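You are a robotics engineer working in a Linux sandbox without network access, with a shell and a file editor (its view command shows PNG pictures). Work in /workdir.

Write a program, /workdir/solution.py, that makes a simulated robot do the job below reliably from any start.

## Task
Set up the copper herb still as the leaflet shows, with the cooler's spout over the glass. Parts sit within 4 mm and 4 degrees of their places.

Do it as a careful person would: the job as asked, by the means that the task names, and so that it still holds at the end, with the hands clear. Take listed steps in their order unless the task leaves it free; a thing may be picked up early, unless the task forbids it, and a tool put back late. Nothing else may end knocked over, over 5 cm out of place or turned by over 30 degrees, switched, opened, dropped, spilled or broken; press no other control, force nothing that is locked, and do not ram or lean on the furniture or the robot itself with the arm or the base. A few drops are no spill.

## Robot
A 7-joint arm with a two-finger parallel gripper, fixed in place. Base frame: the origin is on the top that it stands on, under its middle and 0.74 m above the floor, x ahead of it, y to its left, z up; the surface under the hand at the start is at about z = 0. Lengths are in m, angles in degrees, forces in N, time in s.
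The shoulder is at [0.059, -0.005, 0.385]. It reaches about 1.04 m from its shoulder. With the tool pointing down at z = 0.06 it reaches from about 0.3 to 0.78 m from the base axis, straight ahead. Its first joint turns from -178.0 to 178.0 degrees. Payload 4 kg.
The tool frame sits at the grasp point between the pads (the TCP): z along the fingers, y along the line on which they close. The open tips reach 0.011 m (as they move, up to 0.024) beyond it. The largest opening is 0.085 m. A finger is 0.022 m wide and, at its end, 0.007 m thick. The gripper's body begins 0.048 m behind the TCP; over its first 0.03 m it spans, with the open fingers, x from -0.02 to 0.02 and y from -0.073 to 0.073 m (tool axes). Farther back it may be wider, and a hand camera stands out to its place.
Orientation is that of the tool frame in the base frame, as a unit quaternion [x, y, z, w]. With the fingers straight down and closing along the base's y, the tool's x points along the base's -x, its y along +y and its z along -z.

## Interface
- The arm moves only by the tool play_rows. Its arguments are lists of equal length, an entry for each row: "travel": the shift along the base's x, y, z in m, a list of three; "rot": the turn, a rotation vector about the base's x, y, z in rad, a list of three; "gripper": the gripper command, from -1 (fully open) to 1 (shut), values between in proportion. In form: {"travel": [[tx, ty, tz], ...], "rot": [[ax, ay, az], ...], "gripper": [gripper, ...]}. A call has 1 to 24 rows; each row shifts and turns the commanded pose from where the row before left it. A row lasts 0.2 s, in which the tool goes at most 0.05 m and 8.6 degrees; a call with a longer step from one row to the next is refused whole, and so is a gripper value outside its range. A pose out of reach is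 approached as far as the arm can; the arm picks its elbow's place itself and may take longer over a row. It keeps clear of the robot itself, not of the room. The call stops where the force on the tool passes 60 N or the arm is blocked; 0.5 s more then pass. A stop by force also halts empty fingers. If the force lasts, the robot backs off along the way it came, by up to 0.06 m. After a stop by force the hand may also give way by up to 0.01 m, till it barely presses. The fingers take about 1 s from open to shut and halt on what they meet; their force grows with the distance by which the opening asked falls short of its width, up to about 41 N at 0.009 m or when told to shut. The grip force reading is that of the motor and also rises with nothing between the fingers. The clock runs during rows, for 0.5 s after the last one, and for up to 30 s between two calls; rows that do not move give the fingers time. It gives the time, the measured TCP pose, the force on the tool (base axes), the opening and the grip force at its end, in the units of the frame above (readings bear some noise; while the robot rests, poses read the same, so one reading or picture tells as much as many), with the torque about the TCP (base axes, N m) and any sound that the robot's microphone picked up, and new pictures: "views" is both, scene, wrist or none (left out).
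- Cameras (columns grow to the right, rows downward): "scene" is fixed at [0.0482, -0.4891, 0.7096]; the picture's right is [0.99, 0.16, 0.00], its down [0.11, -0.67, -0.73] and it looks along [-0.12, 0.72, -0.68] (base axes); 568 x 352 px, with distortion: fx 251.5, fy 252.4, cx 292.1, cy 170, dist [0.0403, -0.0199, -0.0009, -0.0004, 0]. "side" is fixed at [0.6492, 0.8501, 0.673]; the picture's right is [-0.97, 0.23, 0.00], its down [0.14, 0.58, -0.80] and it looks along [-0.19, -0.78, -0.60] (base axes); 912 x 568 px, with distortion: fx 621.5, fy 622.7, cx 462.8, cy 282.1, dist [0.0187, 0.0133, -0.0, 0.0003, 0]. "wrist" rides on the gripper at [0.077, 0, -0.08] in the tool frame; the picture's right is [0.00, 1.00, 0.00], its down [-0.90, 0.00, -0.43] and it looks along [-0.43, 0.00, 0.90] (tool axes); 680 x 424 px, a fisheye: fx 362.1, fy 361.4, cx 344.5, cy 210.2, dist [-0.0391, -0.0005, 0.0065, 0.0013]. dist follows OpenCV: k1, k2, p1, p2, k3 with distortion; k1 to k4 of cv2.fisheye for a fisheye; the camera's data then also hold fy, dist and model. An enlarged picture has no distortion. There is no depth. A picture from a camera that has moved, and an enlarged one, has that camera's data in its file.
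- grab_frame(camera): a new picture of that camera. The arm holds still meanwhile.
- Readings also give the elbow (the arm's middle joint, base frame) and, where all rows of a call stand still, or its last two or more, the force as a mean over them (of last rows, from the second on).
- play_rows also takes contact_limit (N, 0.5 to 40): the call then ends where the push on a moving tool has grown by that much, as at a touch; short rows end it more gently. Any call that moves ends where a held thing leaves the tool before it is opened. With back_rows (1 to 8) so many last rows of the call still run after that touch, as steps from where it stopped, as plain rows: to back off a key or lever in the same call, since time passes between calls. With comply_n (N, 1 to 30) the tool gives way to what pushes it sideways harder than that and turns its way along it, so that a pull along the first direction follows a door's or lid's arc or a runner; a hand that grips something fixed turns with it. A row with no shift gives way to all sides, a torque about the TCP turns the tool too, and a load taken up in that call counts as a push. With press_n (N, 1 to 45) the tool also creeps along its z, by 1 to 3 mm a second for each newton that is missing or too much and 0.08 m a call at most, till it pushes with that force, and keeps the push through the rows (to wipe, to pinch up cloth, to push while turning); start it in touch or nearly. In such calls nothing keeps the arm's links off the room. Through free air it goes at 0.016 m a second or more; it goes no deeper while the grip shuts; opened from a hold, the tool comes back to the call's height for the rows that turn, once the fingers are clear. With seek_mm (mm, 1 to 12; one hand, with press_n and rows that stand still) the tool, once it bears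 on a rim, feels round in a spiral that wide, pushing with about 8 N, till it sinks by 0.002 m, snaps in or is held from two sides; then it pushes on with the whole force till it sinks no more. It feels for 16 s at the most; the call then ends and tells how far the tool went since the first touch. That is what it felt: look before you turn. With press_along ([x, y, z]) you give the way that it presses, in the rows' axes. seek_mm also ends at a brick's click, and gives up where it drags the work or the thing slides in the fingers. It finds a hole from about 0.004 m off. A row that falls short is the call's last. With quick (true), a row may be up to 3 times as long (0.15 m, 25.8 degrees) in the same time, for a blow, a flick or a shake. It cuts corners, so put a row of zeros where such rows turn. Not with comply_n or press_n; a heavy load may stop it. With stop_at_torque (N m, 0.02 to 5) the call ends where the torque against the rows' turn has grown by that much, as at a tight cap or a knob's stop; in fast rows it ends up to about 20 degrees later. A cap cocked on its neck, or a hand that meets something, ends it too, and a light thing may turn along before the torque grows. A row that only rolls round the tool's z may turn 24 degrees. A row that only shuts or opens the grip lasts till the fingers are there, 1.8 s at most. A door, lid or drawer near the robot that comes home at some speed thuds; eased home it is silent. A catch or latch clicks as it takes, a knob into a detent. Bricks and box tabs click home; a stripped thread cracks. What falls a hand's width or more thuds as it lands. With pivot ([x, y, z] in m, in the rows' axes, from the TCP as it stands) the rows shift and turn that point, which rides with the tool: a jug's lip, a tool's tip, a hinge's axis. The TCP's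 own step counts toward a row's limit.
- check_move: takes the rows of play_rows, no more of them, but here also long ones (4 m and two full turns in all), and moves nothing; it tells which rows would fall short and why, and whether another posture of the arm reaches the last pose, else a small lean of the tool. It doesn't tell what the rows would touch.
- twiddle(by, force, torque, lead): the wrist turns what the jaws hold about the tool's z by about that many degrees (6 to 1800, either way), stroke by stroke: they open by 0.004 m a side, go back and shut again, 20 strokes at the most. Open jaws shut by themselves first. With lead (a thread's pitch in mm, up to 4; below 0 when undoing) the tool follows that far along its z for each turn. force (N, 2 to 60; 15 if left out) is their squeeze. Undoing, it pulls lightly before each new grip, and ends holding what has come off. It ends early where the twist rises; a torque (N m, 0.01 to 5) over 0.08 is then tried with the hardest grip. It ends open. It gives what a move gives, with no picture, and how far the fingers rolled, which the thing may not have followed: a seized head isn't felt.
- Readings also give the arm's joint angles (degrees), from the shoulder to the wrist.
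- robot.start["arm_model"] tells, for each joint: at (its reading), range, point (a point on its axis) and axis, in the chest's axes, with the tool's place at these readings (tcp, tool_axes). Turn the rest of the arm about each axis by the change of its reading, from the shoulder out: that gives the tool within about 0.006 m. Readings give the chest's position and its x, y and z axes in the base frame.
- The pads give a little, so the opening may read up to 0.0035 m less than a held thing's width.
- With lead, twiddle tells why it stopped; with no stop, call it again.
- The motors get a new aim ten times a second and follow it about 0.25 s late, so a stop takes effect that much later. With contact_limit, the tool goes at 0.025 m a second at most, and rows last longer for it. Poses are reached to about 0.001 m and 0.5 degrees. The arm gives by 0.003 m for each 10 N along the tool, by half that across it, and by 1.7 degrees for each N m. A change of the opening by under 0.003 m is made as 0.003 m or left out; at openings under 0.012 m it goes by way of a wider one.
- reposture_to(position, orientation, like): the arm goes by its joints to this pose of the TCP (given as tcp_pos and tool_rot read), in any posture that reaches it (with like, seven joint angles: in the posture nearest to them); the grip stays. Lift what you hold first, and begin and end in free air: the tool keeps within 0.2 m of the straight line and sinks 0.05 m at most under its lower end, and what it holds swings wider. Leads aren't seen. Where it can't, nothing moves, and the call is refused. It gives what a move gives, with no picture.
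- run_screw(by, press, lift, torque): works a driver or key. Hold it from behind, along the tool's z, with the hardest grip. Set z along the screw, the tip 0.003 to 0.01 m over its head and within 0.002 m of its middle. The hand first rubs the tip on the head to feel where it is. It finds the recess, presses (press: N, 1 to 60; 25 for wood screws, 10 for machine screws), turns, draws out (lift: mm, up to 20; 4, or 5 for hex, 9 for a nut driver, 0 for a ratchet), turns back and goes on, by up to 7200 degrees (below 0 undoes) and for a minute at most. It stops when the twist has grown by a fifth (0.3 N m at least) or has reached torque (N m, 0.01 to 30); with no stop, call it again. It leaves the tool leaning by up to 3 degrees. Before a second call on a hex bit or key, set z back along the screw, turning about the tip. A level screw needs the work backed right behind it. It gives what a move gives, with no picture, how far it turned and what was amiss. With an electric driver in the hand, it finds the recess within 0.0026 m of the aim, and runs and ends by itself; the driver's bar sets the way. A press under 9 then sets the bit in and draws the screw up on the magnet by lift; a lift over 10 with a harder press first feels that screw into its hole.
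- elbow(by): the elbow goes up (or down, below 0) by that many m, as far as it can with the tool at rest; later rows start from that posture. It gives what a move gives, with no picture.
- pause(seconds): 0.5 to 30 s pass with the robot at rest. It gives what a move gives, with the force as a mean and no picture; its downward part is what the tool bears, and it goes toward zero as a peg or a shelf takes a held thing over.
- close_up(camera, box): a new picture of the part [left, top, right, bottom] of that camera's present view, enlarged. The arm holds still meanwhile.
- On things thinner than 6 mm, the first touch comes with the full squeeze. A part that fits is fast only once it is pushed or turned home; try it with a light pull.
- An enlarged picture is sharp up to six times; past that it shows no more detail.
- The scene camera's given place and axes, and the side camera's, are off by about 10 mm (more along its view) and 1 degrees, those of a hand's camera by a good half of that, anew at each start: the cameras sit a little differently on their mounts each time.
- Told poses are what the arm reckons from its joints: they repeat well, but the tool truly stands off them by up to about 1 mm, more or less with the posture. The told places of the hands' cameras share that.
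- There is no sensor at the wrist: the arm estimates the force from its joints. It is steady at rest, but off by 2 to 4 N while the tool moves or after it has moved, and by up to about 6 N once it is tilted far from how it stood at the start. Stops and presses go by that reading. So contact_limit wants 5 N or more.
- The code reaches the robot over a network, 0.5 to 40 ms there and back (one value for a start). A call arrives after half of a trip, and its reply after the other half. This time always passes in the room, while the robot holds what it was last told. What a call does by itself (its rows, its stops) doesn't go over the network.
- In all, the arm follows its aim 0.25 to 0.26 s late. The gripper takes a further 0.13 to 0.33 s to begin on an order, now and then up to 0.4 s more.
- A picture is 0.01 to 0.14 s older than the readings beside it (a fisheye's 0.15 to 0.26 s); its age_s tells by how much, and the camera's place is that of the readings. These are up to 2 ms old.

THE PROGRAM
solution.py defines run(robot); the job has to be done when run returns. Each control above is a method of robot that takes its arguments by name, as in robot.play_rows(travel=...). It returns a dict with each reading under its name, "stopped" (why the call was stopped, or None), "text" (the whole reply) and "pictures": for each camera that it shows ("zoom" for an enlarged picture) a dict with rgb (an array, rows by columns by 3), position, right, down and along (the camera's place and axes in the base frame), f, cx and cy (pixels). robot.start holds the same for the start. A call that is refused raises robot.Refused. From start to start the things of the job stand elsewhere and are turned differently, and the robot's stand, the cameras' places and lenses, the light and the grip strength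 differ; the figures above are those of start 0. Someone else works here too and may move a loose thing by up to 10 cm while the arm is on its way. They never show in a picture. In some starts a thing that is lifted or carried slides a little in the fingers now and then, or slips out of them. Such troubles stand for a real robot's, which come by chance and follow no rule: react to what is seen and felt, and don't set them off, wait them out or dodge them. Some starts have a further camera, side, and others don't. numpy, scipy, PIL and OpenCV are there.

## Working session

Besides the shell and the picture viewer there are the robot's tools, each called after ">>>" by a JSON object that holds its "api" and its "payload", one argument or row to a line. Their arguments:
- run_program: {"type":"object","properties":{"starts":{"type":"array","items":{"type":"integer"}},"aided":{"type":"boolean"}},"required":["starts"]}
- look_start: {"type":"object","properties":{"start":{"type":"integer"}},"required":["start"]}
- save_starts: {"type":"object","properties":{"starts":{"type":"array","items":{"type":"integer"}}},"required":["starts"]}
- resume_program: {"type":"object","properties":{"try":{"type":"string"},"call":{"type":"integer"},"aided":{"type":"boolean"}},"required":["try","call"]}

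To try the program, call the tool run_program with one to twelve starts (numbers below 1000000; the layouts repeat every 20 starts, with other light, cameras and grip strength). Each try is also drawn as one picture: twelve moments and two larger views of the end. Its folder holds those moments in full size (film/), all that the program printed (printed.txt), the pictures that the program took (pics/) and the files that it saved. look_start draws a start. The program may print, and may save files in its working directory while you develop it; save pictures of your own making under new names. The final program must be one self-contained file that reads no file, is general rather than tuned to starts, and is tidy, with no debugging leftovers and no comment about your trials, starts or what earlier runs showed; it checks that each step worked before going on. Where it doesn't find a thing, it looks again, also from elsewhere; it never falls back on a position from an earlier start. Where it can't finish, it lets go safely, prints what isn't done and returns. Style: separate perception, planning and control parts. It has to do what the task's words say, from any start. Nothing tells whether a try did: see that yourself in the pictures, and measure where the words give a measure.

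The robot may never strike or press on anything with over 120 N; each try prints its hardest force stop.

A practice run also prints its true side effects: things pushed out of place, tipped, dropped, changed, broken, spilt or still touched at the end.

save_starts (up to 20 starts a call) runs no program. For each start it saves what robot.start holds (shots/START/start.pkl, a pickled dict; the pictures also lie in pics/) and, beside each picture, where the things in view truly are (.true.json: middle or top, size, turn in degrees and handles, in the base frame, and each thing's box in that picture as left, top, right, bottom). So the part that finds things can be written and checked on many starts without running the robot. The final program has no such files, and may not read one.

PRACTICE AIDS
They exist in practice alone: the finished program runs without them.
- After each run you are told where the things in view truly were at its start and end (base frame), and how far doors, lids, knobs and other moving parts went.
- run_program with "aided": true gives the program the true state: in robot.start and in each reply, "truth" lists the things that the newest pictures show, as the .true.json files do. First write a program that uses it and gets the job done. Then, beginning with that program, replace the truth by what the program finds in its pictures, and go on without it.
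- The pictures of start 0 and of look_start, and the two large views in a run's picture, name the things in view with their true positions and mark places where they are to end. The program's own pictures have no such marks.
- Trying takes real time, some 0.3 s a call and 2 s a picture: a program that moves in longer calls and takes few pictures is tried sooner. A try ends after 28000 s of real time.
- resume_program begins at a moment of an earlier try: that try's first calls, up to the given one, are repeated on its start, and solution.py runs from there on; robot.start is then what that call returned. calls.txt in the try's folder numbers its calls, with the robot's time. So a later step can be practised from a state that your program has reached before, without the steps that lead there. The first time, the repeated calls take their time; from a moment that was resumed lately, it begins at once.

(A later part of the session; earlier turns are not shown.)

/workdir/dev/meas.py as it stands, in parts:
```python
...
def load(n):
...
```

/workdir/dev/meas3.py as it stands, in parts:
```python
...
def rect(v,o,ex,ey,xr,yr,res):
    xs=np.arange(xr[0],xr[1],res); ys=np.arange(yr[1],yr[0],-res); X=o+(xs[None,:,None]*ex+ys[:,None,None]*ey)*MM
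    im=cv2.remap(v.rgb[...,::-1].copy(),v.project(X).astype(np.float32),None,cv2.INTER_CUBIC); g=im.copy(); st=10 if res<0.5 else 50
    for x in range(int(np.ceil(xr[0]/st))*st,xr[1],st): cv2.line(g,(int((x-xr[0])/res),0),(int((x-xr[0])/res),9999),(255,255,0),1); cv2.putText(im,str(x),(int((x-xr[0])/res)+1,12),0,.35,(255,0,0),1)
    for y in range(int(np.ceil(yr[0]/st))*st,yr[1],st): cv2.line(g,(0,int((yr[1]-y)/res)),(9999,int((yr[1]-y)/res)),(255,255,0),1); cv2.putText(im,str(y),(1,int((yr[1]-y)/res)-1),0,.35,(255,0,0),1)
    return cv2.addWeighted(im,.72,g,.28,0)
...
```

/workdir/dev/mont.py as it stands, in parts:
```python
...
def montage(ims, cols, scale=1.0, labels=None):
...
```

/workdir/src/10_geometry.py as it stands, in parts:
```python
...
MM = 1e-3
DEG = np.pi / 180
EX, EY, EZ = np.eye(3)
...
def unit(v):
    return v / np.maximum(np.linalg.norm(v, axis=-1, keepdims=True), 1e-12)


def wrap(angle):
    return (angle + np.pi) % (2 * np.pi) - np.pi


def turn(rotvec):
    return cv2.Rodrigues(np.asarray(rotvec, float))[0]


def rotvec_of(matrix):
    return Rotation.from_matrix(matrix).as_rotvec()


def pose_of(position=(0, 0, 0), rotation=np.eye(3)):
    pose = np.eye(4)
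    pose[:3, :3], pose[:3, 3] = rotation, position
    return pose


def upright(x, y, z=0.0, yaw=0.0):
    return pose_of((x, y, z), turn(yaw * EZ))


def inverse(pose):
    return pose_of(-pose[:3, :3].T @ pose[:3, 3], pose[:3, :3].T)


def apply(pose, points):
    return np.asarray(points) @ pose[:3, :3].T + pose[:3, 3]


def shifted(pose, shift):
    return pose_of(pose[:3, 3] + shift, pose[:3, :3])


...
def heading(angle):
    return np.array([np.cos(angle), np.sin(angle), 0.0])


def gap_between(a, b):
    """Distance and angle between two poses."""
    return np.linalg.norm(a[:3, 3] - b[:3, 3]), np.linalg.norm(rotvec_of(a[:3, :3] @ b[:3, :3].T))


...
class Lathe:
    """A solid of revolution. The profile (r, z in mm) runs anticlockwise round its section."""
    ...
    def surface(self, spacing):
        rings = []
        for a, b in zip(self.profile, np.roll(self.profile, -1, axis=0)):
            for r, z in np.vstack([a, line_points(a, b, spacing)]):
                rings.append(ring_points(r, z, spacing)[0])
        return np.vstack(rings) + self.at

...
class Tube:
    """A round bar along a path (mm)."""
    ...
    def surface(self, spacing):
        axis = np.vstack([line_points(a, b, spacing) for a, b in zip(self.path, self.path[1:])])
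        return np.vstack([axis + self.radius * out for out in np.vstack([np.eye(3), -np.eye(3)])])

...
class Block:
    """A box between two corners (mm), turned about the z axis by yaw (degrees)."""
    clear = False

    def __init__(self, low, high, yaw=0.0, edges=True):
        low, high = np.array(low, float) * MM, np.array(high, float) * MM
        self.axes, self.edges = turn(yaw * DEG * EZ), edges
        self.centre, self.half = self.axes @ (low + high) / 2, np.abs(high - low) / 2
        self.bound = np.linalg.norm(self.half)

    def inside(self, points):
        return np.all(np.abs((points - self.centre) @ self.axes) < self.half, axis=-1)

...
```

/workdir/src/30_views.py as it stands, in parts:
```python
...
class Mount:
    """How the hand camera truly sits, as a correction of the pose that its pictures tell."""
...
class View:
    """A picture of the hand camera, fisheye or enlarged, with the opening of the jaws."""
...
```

View /workdir/v/a.jpg

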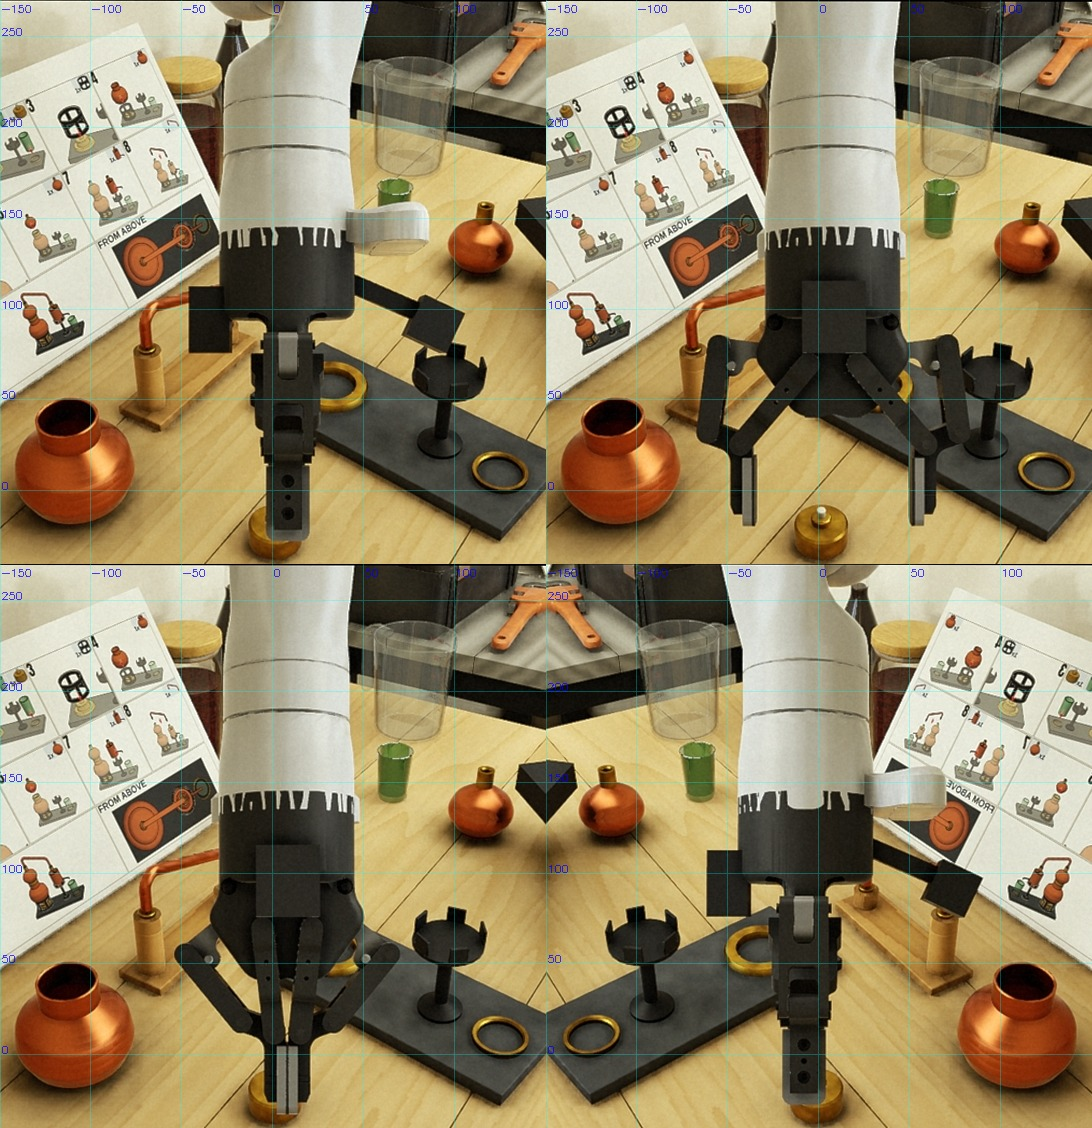

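View /workdir/v/b.jpg

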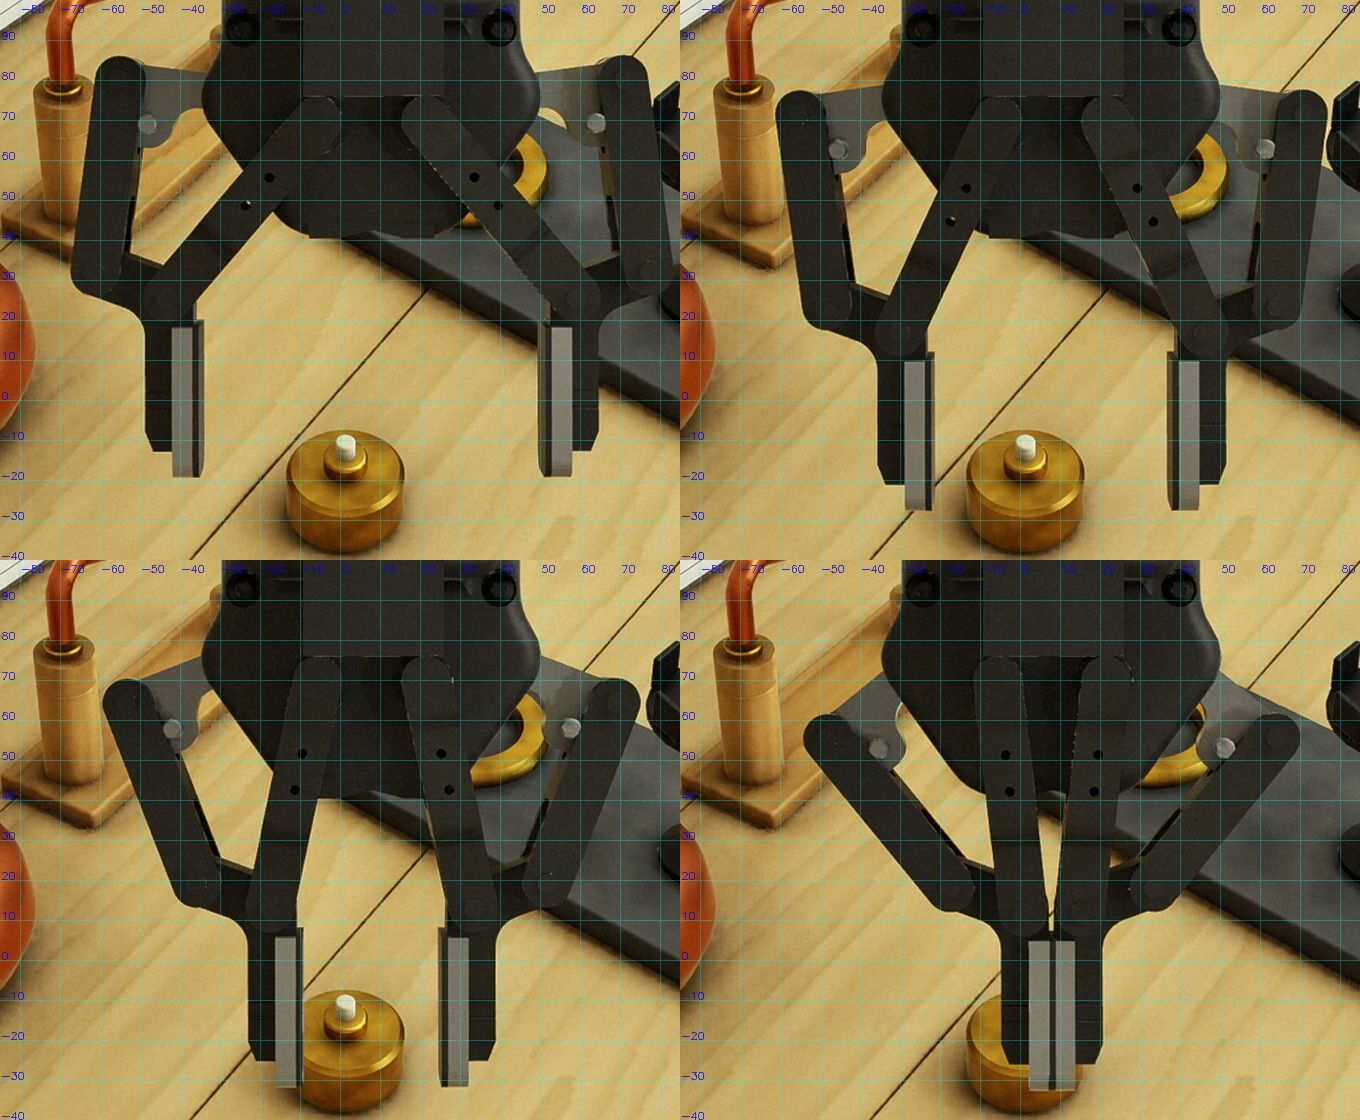

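```bash
cd /workdir
cat > dev/meas5.py <<'E'
exec(open("dev/meas3.py").read().rsplit("if __name__",1)[0])
L=pickle.load(open('runs/006_start0/log.pkl','rb')); m=Mount(); ims=[]; m.fix,_=pickle.load(open('runs/005_start0/fit.pkl','rb'))
for e in L:
    if e['tag']=='plate':
        v=View(dict(e['pic'],rgb=e['rgb']),m,0)
        ims.append(rect(v,np.array([0,0,0.1]),EY,-EX,(-200,400),(-250,200),0.9))
for e in L:
    if e['tag']=='plate': ims.append(e['rgb'][...,::-1])
cv2.imwrite('v/a.jpg',montage(ims,3,0.8),[1,92])
E
python3 dev/meas5.py
```

```text
(no output)
```

View /workdir/v/a.jpg

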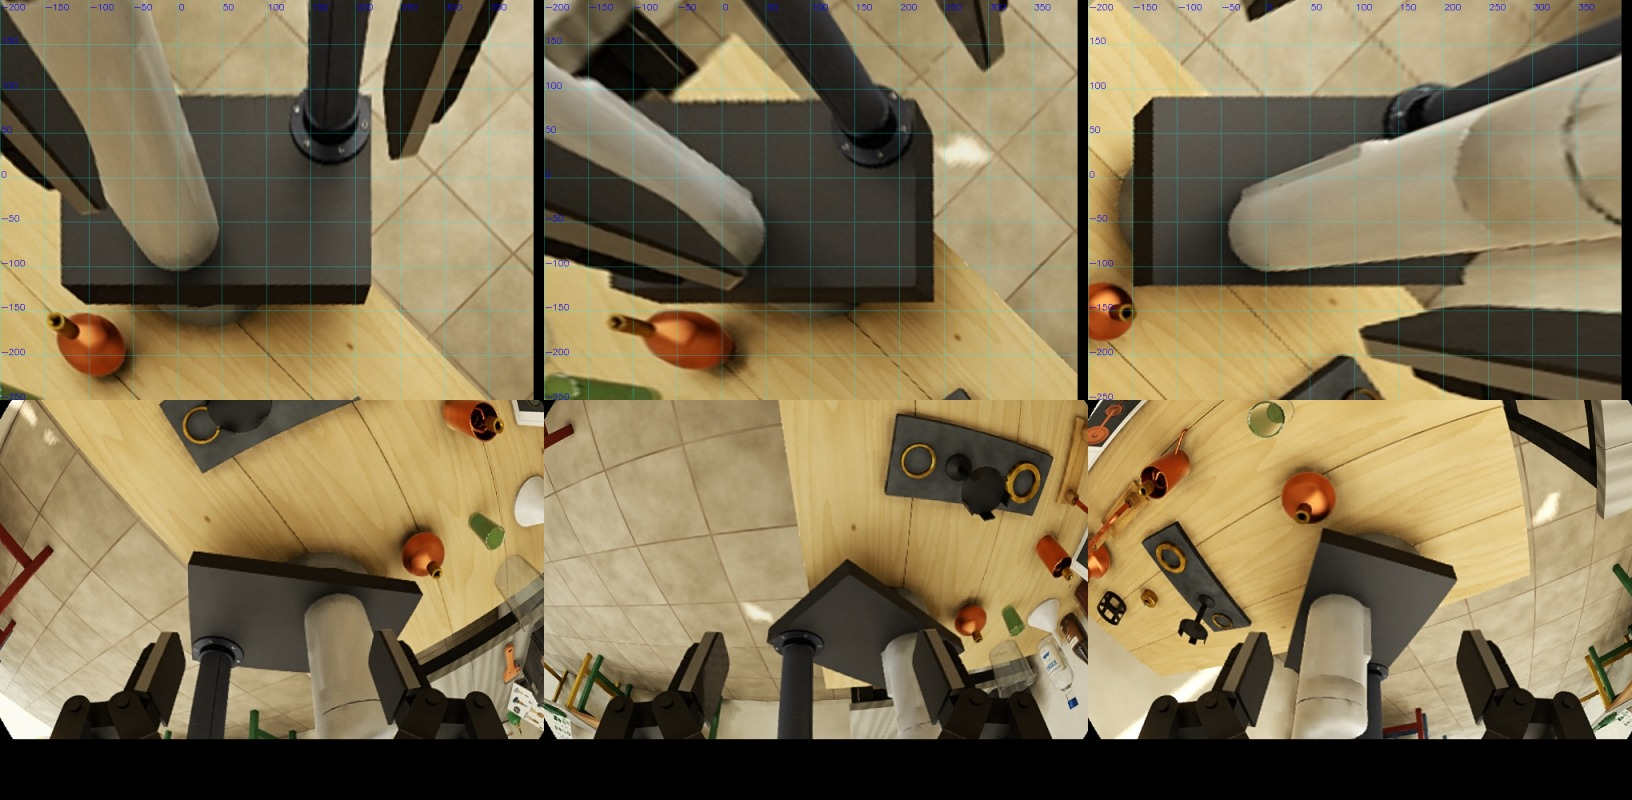

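```bash
cd /workdir
cat > dev/meas6.py <<'E'
exec(open("dev/meas3.py").read().rsplit("if __name__",1)[0])
ims=[]
for n in (3,0):
    L,m,P=load(n); m.fix,PP=pickle.load(open(f'runs/005_start{n}/fit.pkl','rb')); p=PP['cooler']
    V=[e['v'] for e in L if e['cam']=='zoom' and e['tag'].endswith('cooler')]
    for v in V:
        print(unit(v.eye-p[:3,3])@p[:3,:3])
        ims.append(rect(v,p[:3,3],p[:3,0],EZ,(-45,85),(-15,125),0.25))
cv2.imwrite('v/a.jpg',montage(ims,3),[1,92])
E
python3 dev/meas6.py
```

```text
[ 0.58 -0.57  0.58]
[ 0.18 -0.53  0.83]
[0.1  0.06 0.99]
[0.8  0.24 0.55]
[-0.49 -0.19  0.85]
```

View /workdir/v/a.jpg

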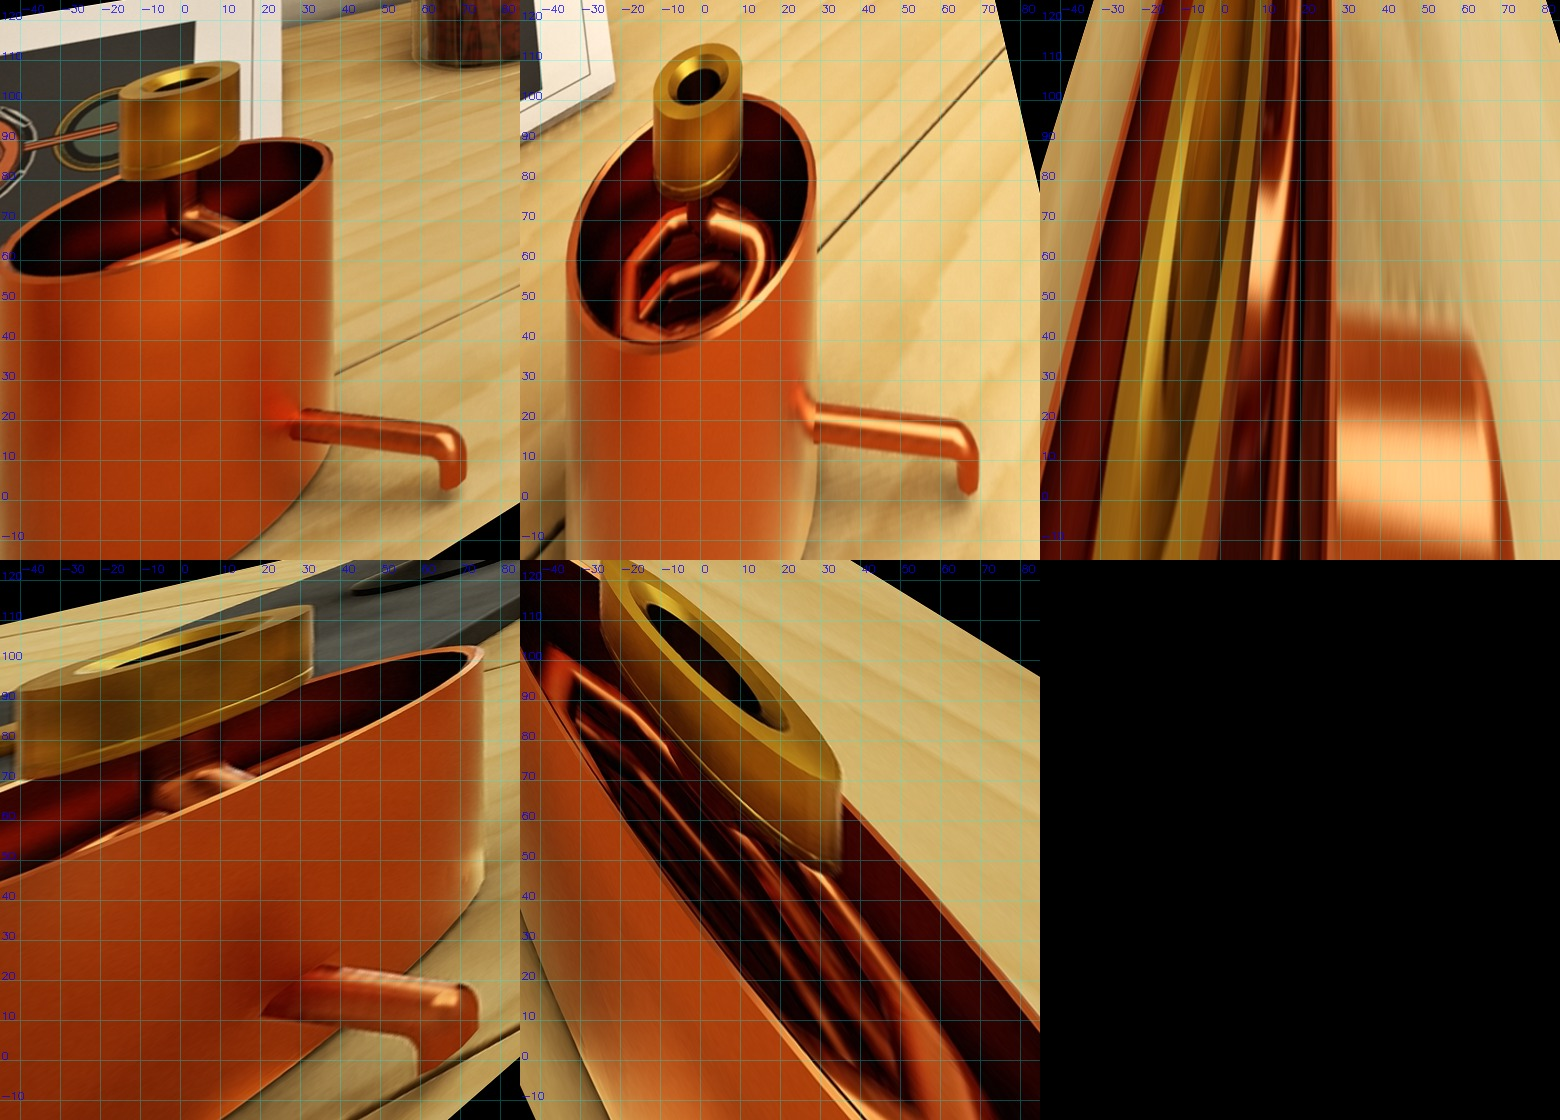

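```bash
cd /workdir && df -h . | tail -1 && ls runs/006_start0/pics | head -8 && cat runs/006_start0/pics/$(ls runs/006_start0/pics | grep json | sed -n 5p) && head -c 900 runs/006_start0/calls.txt
cat > src/20_kit.py <<'E'


# ======================================================================================
# The kit and the hand (shapes in mm; a part's frame lies under its axis, z up)
# ======================================================================================

@dataclass(eq=False)
class Part:
    name: str
    solids: list
    width: float = 0.0      # of the stretch that the pads hold
    hold: tuple = (0, 0, 0)  # the point between the pads
    floor: float = 0.0      # the pads stay above this height
    round: bool = True      # its turn about z doesn't matter

    def __post_init__(self):
        self.width, self.floor, self.hold = self.width * MM, self.floor * MM, np.array(self.hold) * MM
        self.skin = np.vstack([solid.surface(4 * MM) for solid in self.solids])


CRADLE_X, GLASS_X = 135, 202
PIPE_PATH = [(-67.5, 0, 82), (-67.5, 0, 112), (-66, 0, 117.5), (-62, 0, 121.8), (-57.5, 0, 123.7), (-53, 0, 123.5),
             (54, 0, 85.5), (61, 0, 81.7), (65.8, 0, 75.5), (67.5, 0, 68), (67.5, 0, 33)]
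SPIGOT = [(0, 0), (3, 0), (4, 2), (4, 12), (9, 12), (9, 15), (0, 15)]

BASE = Part("still base", [
    Block((-60, -62, 0), (240, 62, 15)),
    Lathe([(24.9, 15), (39.3, 15), (39.3, 19.6), (37.4, 23), (26.7, 23), (24.9, 19.6)], creases=(0, 1, 3, 4)),
    Lathe([(21.3, 15), (26.1, 15), (26.1, 21), (22.8, 21), (21.3, 19.5)], (GLASS_X, 0, 0), creases=(0, 1, 2, 3)),
    Lathe([(0, 15), (22, 15), (22, 19), (6.8, 27), (6.8, 97), (33.6, 97), (33.6, 101), (0, 101)], (CRADLE_X, 0, 0)),
    *(Block((30.5, -10, 101), (33.5, 10, 116), yaw, (CRADLE_X, 0, 0), edges=False)
      for yaw in (-115, -45, 45, 115, 180))], round=False)
BURNER = Part("spirit burner", [
    Lathe([(0, 0), (23.9, 0), (24, 22), (22.1, 24), (9, 25), (9, 31), (8, 32), (4, 33), (4, 39.5), (0, 40)],
          creases=(1, 2, 3, 4))], width=48, hold=(0, 0, 16), floor=9.5)
GLASS = Part("glass", [
    Lathe([(0, 0), (19.4, 0), (24, 68), (21.5, 68), (17.8, 7.8), (0, 7.8)], creases=(1, 2, 3, 4), clear=True)],
    width=48, hold=(0, 0, 63), floor=30)
STAND = Part("pot stand", [
    Lathe([(40.2, 0), (44.7, 0), (44.7, 11.7), (40.2, 11.7)], creases=(0, 1, 2, 3)),
    Lathe([(40.2, 46), (44.7, 46), (44.7, 58), (41.1, 58), (40.2, 57)], creases=(0, 1, 2, 3))],
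    width=6, hold=(0, 41.7, 52), floor=30)
POT = Part("pot", [
    Lathe([(0, 0), (38.5, 0), (47.3, 6.7), (55.4, 26), (52.5, 47.4), (49, 54), (28.1, 72), (28.1, 94), (25.5, 94),
           (25.5, 60), (0, 60)], creases=(6, 7, 8))], width=56, hold=(0, 0, 84), floor=73)
BASKET = Part("herb basket", [
    Lathe([(0, 0), (22.7, 0), (23.9, 1.6), (24.6, 28), (28.2, 28), (28.2, 43), (24.7, 43), (23.7, 41.8), (23.7, 28),
           (0, 28)], creases=(4, 5, 6, 7))], width=56, hold=(0, 0, 36), floor=30)
DOME = Part("dome", [
    Lathe([(0, 0), (21.7, 0), (22.2, 6), (29.5, 9), (39.4, 23.3), (40.9, 32.3), (35.8, 46), (31.8, 51.2), (10.5, 66),
           (10.5, 88), (7.1, 88), (5.1, 86), (5.1, 74), (0, 74)], creases=(8, 9, 10, 11))],
    width=21, hold=(0, 0, 78), floor=68)
COOLER = Part("cooler", [
    Lathe([(0, 0), (29, 0), (29, 75), (27, 75), (27, 3), (0, 3)], creases=(1, 2, 3)),
    Lathe([(0, 88), (10.5, 88), (10.5, 105), (7.1, 105), (5.1, 103), (5.1, 91), (0, 91)], creases=(1, 2, 3, 4)),
    Tube([(30, 0, 19), (63.5, 0, 14.7), (67, 0, 11.5), (67, 0, 5)], 2.8)],
    width=58, hold=(0, 0, 66), floor=40, round=False)
PIPE = Part("pipe", [
    Tube(PIPE_PATH, 6), Lathe(SPIGOT, (-67.5, 0, 67), creases=(4, 5)), Lathe(SPIGOT, (67.5, 0, 18), creases=(4, 5))],
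    width=12, hold=(0, 0, 104.6), round=False)
REST = Part("pipe rest", [
    Block((-90, -28, 0), (90, 28, 10)),
    Lathe([(0, 10), (13.5, 10), (13.5, 79), (0, 79)], (-67.5, 0, 0)),
    Lathe([(0, 10), (13.5, 10), (13.5, 30), (0, 30)], (67.5, 0, 0))], round=False)
PEDESTAL = Part("robot's pedestal", [
    Block((-90, -130, 0), (120, 216, 100)),
    Lathe([(0, 100), (50, 100), (50, 440), (0, 440)], (60, 0, 0)),
    Lathe([(0, 100), (35, 100), (35, 900), (0, 900)], (-60, 170, 0))])

WIDEST = 85 * MM
DOWN = np.diag([1.0, -1.0, -1.0])


def tip_reach(opening):
    """How far the finger tips stand out beyond the TCP."""
    return np.sqrt((57.15 * MM) ** 2 - (opening / 2 - 5 * MM) ** 2) - 32.3 * MM


def finger_solids(opening):
    half, tip = opening / 2 / MM, tip_reach(opening) / MM
    return [Block((-x, side * (half + near), tip - back), (x, side * (half + far), tip - front))
            for side in (-1, 1)
            for x, near, far, back, front in ((11.5, 0, 7, 38, 0), (10, 7, 14.5, 45, 6), (19, 0, 20, 62, 43),
                                              (12, 20, 31, 62, 45))]


def hand_solids(opening):
    """Fingers, linkage, palm, wrist and the cameras' housings, in the tool frame."""
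    span = max(62, opening / 2 / MM + 31)
    return finger_solids(opening) + [
        Block((-19, -span, -95), (19, span, -48)),
        Lathe([(0, -350), (46, -350), (46, -240), (40, -100), (0, -100)]),
        Block((60, -18, -125), (98, 18, -82)),
        Block((30, -47, -166), (79, 47, -134)),
        Block((-56, -18, -121), (-30, 18, -82))]
E
python3 - <<'E'
s=open('/workdir/src/10_geometry.py').read()
s=s.replace('''    """A box between two corners (mm), turned about the z axis by yaw (degrees)."""
    clear = False

    def __init__(self, low, high, yaw=0.0, edges=True):''','''    """A box between two corners (mm), turned by yaw (degrees) about an upright axis at a place."""
    clear = False

    def __init__(self, low, high, yaw=0.0, at=(0, 0, 0), edges=True):''')
s=s.replace('''self.centre, self.half = self.axes @ (low + high) / 2, np.abs(high - low) / 2''','''self.centre, self.half = self.axes @ (low + high) / 2 + np.array(at) * MM, np.abs(high - low) / 2''')
open('/workdir/src/10_geometry.py','w').write(s)
E
cat > src/40_planning.py <<'E'


# ======================================================================================
# Planning: postures, free room, routes and grips
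# ======================================================================================

SHOULDER = np.array([0.06, 0.0, 0.0])
IMPOSSIBLE = 1e3


def polar_of(pose):
    """A tool pose as (radius, bearing, height, twist against the bearing, lean about x, lean about y)."""
    x, y, z = pose[:3, 3] - SHOULDER
    qx, qy, qz, qw = Rotation.from_matrix(pose[:3, :3] @ DOWN).as_quat()
    bearing, azimuth = np.arctan2(y, x), 2 * np.arctan2(qz, qw)
    lean = rotvec_of(turn(-azimuth * EZ) @ pose[:3, :3] @ DOWN)
    return np.array([np.hypot(x, y), bearing, z, wrap(azimuth - bearing), lean[0], lean[1]])


def polar_pose(radius, bearing, height, twist, lean_x=0.0, lean_y=0.0):
    return pose_of(SHOULDER + radius * heading(bearing) + height * EZ,
                   turn((bearing + twist) * EZ) @ turn((lean_x, lean_y, 0)) @ DOWN)


def straight(start, goal, stride=0.03, swing=6 * DEG):
    """Poses on the straight way to a goal, without the first."""
    shift, spin = goal[:3, 3] - start[:3, 3], rotvec_of(goal[:3, :3] @ start[:3, :3].T)
    count = max(1, int(np.ceil(max(np.linalg.norm(shift) / stride, np.linalg.norm(spin) / swing))))
    return [pose_of(start[:3, 3] + share * shift, turn(share * spin) @ start[:3, :3])
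            for share in np.arange(1, count + 1) / count]


def backed(pose, distance):
    return shifted(pose, -distance * pose[:3, 2])


class Kinematics:
    """The arm's joints, from its model; all methods work on stacks of postures and poses."""

    def __init__(self, start):
        model = start["arm_model"]
        chest = pose_of(start["chest position"], np.transpose(start["chest axes"]))
        self.home = np.radians(model["at"])
        self.low, self.high = np.radians(model["range"]).T
        self.points, self.axes = apply(chest, model["point"]), unit(np.array(model["axis"]) @ chest[:3, :3].T)
        self.tool = chest @ pose_of(model["tcp"], Rotation.from_matrix(np.transpose(model["tool_axes"])).as_matrix())
        self.twists = np.zeros((7, 4, 4))
        self.twists[:, :3, :3] = np.cross(np.eye(3), self.axes[:, None])
        self.twists[:, :3, 3] = np.cross(self.points, self.axes)

    def forward(self, joints):
        """The tool's poses, and the points and axes of the joints."""
        angle = (joints - self.home)[..., None, None]
        frames = np.eye(4) + np.sin(angle) * self.twists + (1 - np.cos(angle)) * (self.twists @ self.twists)
        for k in range(1, 7):
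            frames[:, k] = frames[:, k - 1] @ frames[:, k]
        points = (frames[..., :3, :3] @ self.points[..., None])[..., 0] + frames[..., :3, 3]
        return frames[:, -1] @ self.tool, points, (frames[..., :3, :3] @ self.axes[..., None])[..., 0]

    def approach(self, joints, goals, rounds, free=np.ones(7)):
        """Least joint motion toward the goals, as the robot makes it; also the distance that is left."""
        for _ in range(rounds):
            tools, points, axes = self.forward(joints)
            spin = Rotation.from_matrix(goals[:, :3, :3] @ tools[:, :3, :3].swapaxes(1, 2)).as_rotvec()
            error = np.hstack([goals[:, :3, 3] - tools[:, :3, 3], 0.3 * spin])
            rates = np.concatenate([np.cross(axes, tools[:, None, :3, 3] - points), 0.3 * axes], -1) * free[:, None]
            step = (rates @ np.linalg.solve(rates.swapaxes(1, 2) @ rates + 1e-4 * np.eye(6), error[..., None]))[..., 0]
            step /= np.maximum(1, np.abs(step).max(axis=1, keepdims=True) / 0.4)
            joints = np.clip(joints + step, self.low, self.high)
        return joints, np.linalg.norm(error, axis=1)

    def postures(self, goals, swing=0.0):
        """Elbow-up postures for the goals, and their strain."""
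        polar = np.array([polar_of(goal) for goal in goals])
        seeds = np.tile([0, 0.6, swing, 1.5, 0, 1.0, 0], (len(goals), 1))
        seeds[:, 0], seeds[:, 6] = polar[:, 1], polar[:, 3]
        joints, miss = self.approach(seeds, np.array(goals), 16, free=np.arange(7) != 2)
        return joints, self.strain(joints, miss)

    def strain(self, joints, miss):
        """How near the postures come to a joint's stop, the stretched arm or the straight wrist."""
        room = np.minimum(joints - self.low, self.high - joints)
        room[:, 3] = np.minimum(room[:, 3] + 2 * DEG, joints[:, 3] - 12 * DEG)
        room = np.column_stack([room, joints[:, 5] - 5 * DEG])
        cost = np.sum(np.maximum(1 - room / (25 * DEG), 0) ** 2, axis=1) * 3
        return cost + IMPOSSIBLE * ((miss > 2 * MM) | (room.min(axis=1) < 4 * DEG))

    def rehearse(self, joints, poses):
        """The posture at the end of a way, and the worst strain on it."""
        joints, worst = joints[None], 0.0
        for pose in poses:
            joints, miss = self.approach(joints, pose[None], 3)
            worst = max(worst, self.strain(joints, miss)[0])
        return joints[0], worst


class Relief:
    """How high things stand over each spot of the table."""
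    CELL = 5 * MM
    CORNER, SHAPE = np.array([-0.4, -1.15]), (320, 460)
    PENALTIES = ((0, 100.0), (1, 12.0), (2, 4.0), (4, 1.5), (6, 0.5))

    def __init__(self, bodies, clutter=None):
        known = np.zeros(self.SHAPE, np.float32)
        for part, pose in bodies:
            points = apply(pose, part.skin)
            np.maximum.at(known, self.cells(points), points[:, 2])
        heights = known if clutter is None else np.maximum(known, clutter)
        self.layers = [(self.grown(heights, cells), cost) for cells, cost in self.PENALTIES]
        self.solid = self.grown(known, 0)

    @classmethod
    def cells(cls, points):
        index = np.clip((points[..., :2] - cls.CORNER) / cls.CELL + 0.5, 0, np.array(cls.SHAPE) - 1).astype(int)
        return index[..., 0], index[..., 1]

    @classmethod
    def grown(cls, heights, cells):
        wide = cv2.dilate(heights, cv2.getStructuringElement(cv2.MORPH_ELLIPSE, (2 * cells + 1,) * 2))
        return np.where(wide > 0, wide + 0.7 * cells * cls.CELL, 0) + 3 * MM

    def crowding(self, poses, points):
        """For each pose, how near points that ride with it come to other things."""
        placed = points @ poses[:, :3, :3].swapaxes(1, 2) + poses[:, None, :3, 3]
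        cells, z = self.cells(placed), placed[..., 2]
        cost = IMPOSSIBLE * (z < self.solid[cells]).any(axis=1)
        for heights, penalty in self.layers:
            cost = cost + penalty * np.sqrt(np.minimum((z < heights[cells]).sum(axis=1) + 0.0, 40) / 10)
        return cost

    def lacking(self, poses, points):
        """By how much each pose has to rise to pass well over everything."""
        placed = points @ poses[:, :3, :3].swapaxes(1, 2) + poses[:, None, :3, 3]
        return np.maximum(self.layers[-1][0][self.cells(placed)] + 20 * MM - placed[..., 2], 0).max(axis=1)


@functools.lru_cache(maxsize=None)
def hand_points(opening):
    return np.vstack([solid.surface(12 * MM if solid.bound < 0.1 else 25 * MM) for solid in hand_solids(opening)])


def route(start, twist, goal, relief, points):
    """A way round the robot and over everything; twist is the reading of the last joint at the start."""
    first, last = polar_of(start), polar_of(goal)
    first[3] = twist + wrap(first[3] - twist)
    change = last - first
    length = np.linalg.norm([change[0], change[1] * max(first[0], last[0]), change[2]])
    swing = np.hypot(change[1] + change[3], np.linalg.norm(change[4:]))
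    count = int(max(length / 0.03, swing / (6 * DEG))) + 1
    poses = np.array([polar_pose(*(first + share * change)) for share in np.linspace(0, 1, count + 1)])
    lift = ndimage.maximum_filter1d(relief.lacking(poses, points), 3)
    steps = np.abs(np.subtract.outer(np.arange(count + 1), np.arange(count + 1)))
    poses[:, 2, 3] += np.max(lift - 0.02 * steps, axis=1)
    corners = [start, *poses, goal]
    return [pose for a, b in zip(corners, corners[1:]) if max(gap_between(a, b)) > 1e-4
            for pose in straight(a, b, 0.045, 8 * DEG)]


def grip_on(part, pitch, side=1, roll=0.0):
    """The tool's pose in the part's frame, pitched about the closing line, from either side."""
    rotation = turn((0 if side > 0 else np.pi) * EZ) @ DOWN @ turn(pitch * EY)
    if roll:
        rotation = turn(roll * unit(np.subtract(PIPE_PATH[6], PIPE_PATH[5]))) @ rotation
    tip = tip_reach(part.width)
    tool = pose_of(part.hold - (tip - 14 * MM) * rotation[:, 2], rotation)
    lowest = apply(tool, [(-11 * MM, 0, tip), (11 * MM, 0, tip)])[:, 2].min()
    return shifted(tool, max(part.floor - lowest, 0) * EZ)


def opening_for(part):
    return min(part.width + 24 * MM, WIDEST)


@dataclass
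class Plan:
    """How one part is taken and set down: the tool's poses at both ends."""
    pick: np.ndarray
    place: np.ndarray
    posture: np.ndarray


class Planner:
    HOVER, LIFT = 0.09, 0.04

    def __init__(self, start):
        self.kinematics = Kinematics(start)

    def grips(self, part):
        """Grips (the tool's pose in the part's frame) with their cost."""
        pitches = np.radians([0, -12, 12, -24, 24, -34, 34, -44, 44, -54, 54, 64])
        if part is PIPE:
            return [(grip_on(part, pitch - side * 19.5 * DEG, side, roll * DEG), (pitch / 0.5) ** 2)
                    for side in (-1, 1) for roll in (-25, 25) for pitch in pitches[:9]]
        return [(grip_on(part, pitch, side), (pitch / 0.5) ** 2)
                for side in ((1, -1) if part is STAND else (1,)) for pitch in pitches]

    def rate(self, tools, relief, opening, swing=0.0):
        """Cost and posture of reaching down to each tool pose from where it hovers."""
        tools = np.array(tools)
        joints, cost = self.kinematics.postures([backed(tool, self.HOVER) for tool in tools], swing)
        cost += self.kinematics.strain(*self.kinematics.approach(joints, tools, 6))
        able = np.flatnonzero(cost < IMPOSSIBLE)
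        if len(able):
            cost[able] += np.max([relief.crowding(np.array([backed(tool, back) for tool in tools[able]]),
                                                  hand_points(opening)) for back in (0, 0.03, 0.06)], axis=0)
        return cost, joints

    def transfer(self, part, here, there, relief, joints_now):
        """The best plan to move a part from here to there, or None."""
        grips = self.grips(part)
        yaws = np.array([upright(0, 0, 0, yaw) for yaw in np.arange(0, 360 if part is not PIPE else 1, 15) * DEG])
        held = np.array([yaws @ grip for grip, _ in grips])
        picks, places = (pose @ held.reshape(-1, 4, 4) for pose in (here, there))
        for swing in (0.0, -0.6, 0.6):
            pick_cost, joints = self.rate(picks, relief, opening_for(part), swing)
            place_cost, ends = self.rate(places, relief, opening_for(part), swing)
            pick_cost += np.repeat([cost for _, cost in grips], len(yaws)) + 0.05 * np.abs(joints[:, 6] - joints_now[6])
            pairs = [(pick_cost[i] + place_cost[j] + 0.2 * abs(joints[i, 6] - ends[j, 6]), i, j)
                     for i in np.flatnonzero(pick_cost < IMPOSSIBLE)
                     for j in (range(i - i % len(yaws), i - i % len(yaws) + len(yaws)) if part.round else [i])]
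            for cost, i, j in sorted(pairs)[:40]:
                if cost < IMPOSSIBLE and self.feasible(part, here, picks[i], places[j], joints[i], relief):
                    print(f"   plan {part.name}: cost {cost:.1f} pick {pick_cost[i]:.1f} q {np.degrees(joints[i]).round()} -> {np.degrees(ends[j]).round()}")  # DEV
                    return Plan(picks[i], places[j], joints[i])
        return None

    def load_points(self, part, held):
        """The hand and what it holds (its pose in the tool frame), as points in the tool frame."""
        return np.vstack([hand_points(part.width), apply(held, part.skin[::5])])

    def feasible(self, part, here, pick, place, joints, relief):
        lifted, above = shifted(pick, self.LIFT * EZ), shifted(place, self.LIFT * EZ)
        way = straight(backed(pick, self.HOVER), pick) + straight(pick, lifted)
        way += route(lifted, joints[6], above, relief, self.load_points(part, inverse(pick) @ here))
        way += straight(above, place) + straight(place, backed(place, 0.05))
        return self.kinematics.rehearse(joints, way)[1] < IMPOSSIBLE
E
sed -i '1s/^/import functools\n/' src/10_geometry.py
cat > dev/load.py <<'E'
import glob, pickle, sys, json, time, os
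for f in sorted(glob.glob('/workdir/src/[1-5]*.py')): exec(compile(open(f).read(),f,'exec'))
sys.path.insert(0,'/workdir/dev'); from mont import montage
np.set_printoptions(precision=2,suppress=True,linewidth=200)
NAMES={'still base':BASE,'spirit burner':BURNER,'liqueur glass':GLASS,'iron pot stand':STAND,'copper still pot':POT,'herb basket':BASKET,'copper onion dome':DOME,'copper cooler':COOLER,'swan neck pipe':PIPE,'pipe rest':REST}
def true_pose(t):
    part=NAMES[t['name']]; p=upright(*t['centre'][:2],t['foot_top_z'][0]-part.skin[:,2].min(),t['yaw']*DEG)
    return p@upright({BASE:-.09,COOLER:-.0205}.get(part,0),0)
def layout(s):
    th={}
    for c in ('scene','side','wrist'):
        for t in json.load(open(f'/workdir/shots/{s%20}/pics/000_{c}.true.json'))['things']:
            if t['name'] in NAMES: th[NAMES[t['name']]]=true_pose(t)
    return th
E
cat > dev/t_plan.py <<'E'
exec(open('/workdir/dev/load.py').read())
for s in map(int,sys.argv[1:]):
    st=pickle.load(open(f'shots/{s}/start.pkl','rb')); P=layout(s); P[PEDESTAL]=np.eye(4); pl=Planner(st); b=P[BASE]; print(s); t=time.time()
    for part,(x,z) in ((BURNER,(0,15)),(GLASS,(202,15)),(STAND,(0,15)),(POT,(0,69)),(BASKET,(0,135)),(DOME,(0,170)),(COOLER,(135,101)),(PIPE,(67.5,177))):
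        there=b@upright(x*MM,0,z*MM)
        rel=Relief([(k,v) for k,v in P.items() if k is not part])
        plan=pl.transfer(part,P[part],there,rel,np.zeros(7))
        if plan is None: print('   NO PLAN',part.name)
        P[part]=there
    print(time.time()-t)
E
python3 dev/t_plan.py 0 5 13 19
```

```text
/dev/vda        252G  1.8G   80G   3% /
000_scene.json
000_scene.png
000_side.json
000_side.png
000_wrist.json
000_wrist.png
004_zoom.json
004_zoom.png
{"position": [0.6492, 0.8501, 0.673], "right": [-0.9728, 0.2318, 0.0], "down": [0.1392, 0.5842, -0.7996], "along": [-0.1853, -0.7778, -0.6006], "f": 928.9, "cx": 457.2, "cy": 320.0, "age_s": 0.07}1 3.0 s reposture_to
2 3.7 s play_rows
3 4.7 s play_rows
4 4.7 s close_up
5 6.6 s play_rows
6 7.6 s play_rows
7 7.6 s close_up
8 9.7 s play_rows
9 21.5 s reposture_to
10 22.3 s play_rows
11 23.2 s play_rows
12 23.2 s close_up
13 23.3 s close_up
14 23.3 s close_up
15 24.6 s play_rows
16 25.6 s play_rows
17 25.6 s close_up
18 25.6 s close_up
19 25.7 s close_up
20 27.0 s play_rows
21 27.9 s play_rows
22 28.0 s close_up
23 28.0 s close_up
24 28.1 s close_up
25 29.6 s play_rows
26 30.5 s play_rows
27 30.5 s close_up
28 30.6 s close_up
29 30.6 s close_up
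30 32.6 s play_rows
31 36.0 s reposture_to
32 36.8 s play_rows
33 37.7 s play_rows
34 37.7 s close_up
35 39.6 s play_rows
36 40.6 s play_rows
37 40.6 s close_up
38 42.5 s play_rows
39 45.3 s reposture_to
40 45.3 s grab_frame
41 47.5 s reposture_to
42 47.5 s grab_frame
43 54.2 s reposture_to
44 54.2 s grab_frame
45 57.9 s reposture_to
46 57.9 s0
   plan spirit burner: cost 6.5 pick 0.7 q [35. 68.  0. 50.  8. 85. 17.] -> [19. 49.  0. 94.  8. 61. 13.]
   plan glass: cost 0.9 pick 0.7 q [-34.  38.   0. 115.  24.  46.  27.] -> [ 70.  35.   0. 119.  29.  44.  33.]
   plan pot stand: cost 5.9 pick 0.2 q [ 22.  66.   0.  42. -10.  64.  53.] -> [  3.  36.   0. 108. -14.  44. 136.]
   plan pot: cost 0.0 pick 0.0 q [13. 56.  0. 58. -0. 66.  1.] -> [ 10.  18.   0. 117.  -0.  45.  -3.]
   plan herb basket: cost 3.8 pick 0.7 q [ 14.  65.   0.  52. -19.  44.  45.] -> [-15.  22.   0. 113. -26.  58. 129.]
   plan dome: cost 1.8 pick 1.7 q [-45.  39.   0. 116.   7.  58.   5.] -> [32. 34.  0. 82. 19. 93. 31.]
   plan cooler: cost 1.1 pick 0.7 q [-45.  39.   0. 112. -29.  46. -35.] -> [ 61.  20.   0. 120.  28.  53.  47.]
   plan pipe: cost 1.8 pick 1.4 q [20. 42.  0. 94. 32. 56. -9.] -> [ 13.  30.   0.  79.  -6.  97. -77.]
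2.0539960861206055
5
   plan spirit burner: cost 6.8 pick 0.9 q [ 81.  45.   0. 110.  34.  41.  37.] -> [44. 53.  0. 84. 20. 62. 35.]
   plan glass: cost 1.8 pick 0.0 q [  9.  64.   0.  44.  -0.  72. -11.] -> [ 20.  57.   0.  57.  -0.  66. -19.]
   plan pot stand: cost 5.2 pick 0.7 q [ 38.  33.   0. 121.  -5.  38. -11.] -> [ 41.  39.   0. 101.  12.  48.  41.]
   plan pot: cost 0.0 pick 0.0 q [50. 41.  0. 91. -0. 48. -1.] -> [29. 29.  0. 98. -0. 53.  2.]
   plan herb basket: cost 3.5 pick 0.7 q [ 98.  42.   0. 111.  15.  49.  17.] -> [41. 44.  0. 71. 14. 85. 32.]
   plan dome: cost 2.5 pick 2.2 q [24. 66.  0. 49.  3. 31. -5.] -> [  57.   12.    0.  118.   45.   48. -102.]
   plan cooler: cost 1.1 pick 0.3 q [ 28.  67.   0.  39.   7.  64. -37.] -> [  29.   51.    0.   54.    9.   83. -135.]
   plan pipe: cost 1.5 pick 1.5 q [ 48.  61.   0.  51.  26.  76. -49.] -> [ 46.  29.   0.  80.  27.  76. -41.]
1.9547719955444336
13
   plan spirit burner: cost 14.0 pick 2.0 q [-13.  46.   0. 124.  -2.  44.  -1.] -> [-37.  60.   0.  73.  -1.  81.  -1.]
   plan glass: cost 0.7 pick 0.2 q [-15.  53.   0.  71.   9.  65.  39.] -> [ 1. 39.  0. 99. 12. 50. 42.]
   plan pot stand: cost 5.8 pick 0.7 q [ 59.  41.   0. 110.  -9.  52. -10.] -> [-38.  48.   0.  86.  -7.  68. -12.]
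   plan pot: cost 0.2 pick 0.2 q [ 21.  33.   0. 110.  -1.  49.  -4.] -> [-37.  29.   0. 100.  -0.  63.  -2.]
   plan herb basket: cost 3.0 pick 0.2 q [ 58.  40.   0. 108.   7.  44.  17.] -> [-29.  25.   0. 101.   8.  64.  31.]
   plan dome: cost 0.0 pick 0.0 q [-32.  63.   0.  43.   0.  74.   5.] -> [-36.  11.   0. 104.   0.  65.  12.]
   plan cooler: cost 0.7 pick 0.0 q [-11.  58.   0.  58.   0.  64.  36.] -> [ -16.   22.    0.  108.    0.   50. -143.]
   plan pipe: cost 1.0 pick 0.2 q [ 13.  58.   0.  58.   8.  89. -52.] -> [ -6.  -6.   0. 124.  25.  46.  49.]
1.7141022682189941
19
   plan spirit burner: cost 13.2 pick 2.0 q [-14.  69.   0.  54.   9.  24. -13.] -> [   2.   54.    0.   89.   47.   49. -128.]
   plan glass: cost 3.6 pick 0.2 q [-43.  36.   0. 111.   8.  44.  21.] -> [-27.  38.   0. 102.   7.  51.  22.]
   plan pot stand: cost 5.7 pick 0.0 q [-15.  65.   0.  43.   0.  72. -20.] -> [-26.  47.   0.  81.   0.  52. -19.]
   plan pot: cost 0.1 pick 0.0 q [-30.  67.   0.  34.   0.  79.  -0.] -> [-22.  43.   0.  72.   0.  65.   7.]
   plan herb basket: cost 2.9 pick 0.2 q [-19.  66.   0.  45.   0.  57.  -0.] -> [-20.  31.   0.  90.   3.  46. -11.]
   plan dome: cost 0.3 pick 0.2 q [-66.  31.   0. 114.   5.  46.  15.] -> [-14.  45.   0.  51.  10.  91.  59.]
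   plan cooler: cost 1.7 pick 1.5 q [  9.  42.   0. 118.  23.  52.  14.] -> [  1.  24.   0. 124.  59.  39.  54.]
   plan pipe: cost 0.1 pick 0.1 q [-64.  49.   0.  81. -33.  64.  77.] -> [-49.  31.   0.  80. -31.  79.  62.]
1.6795108318328857
```

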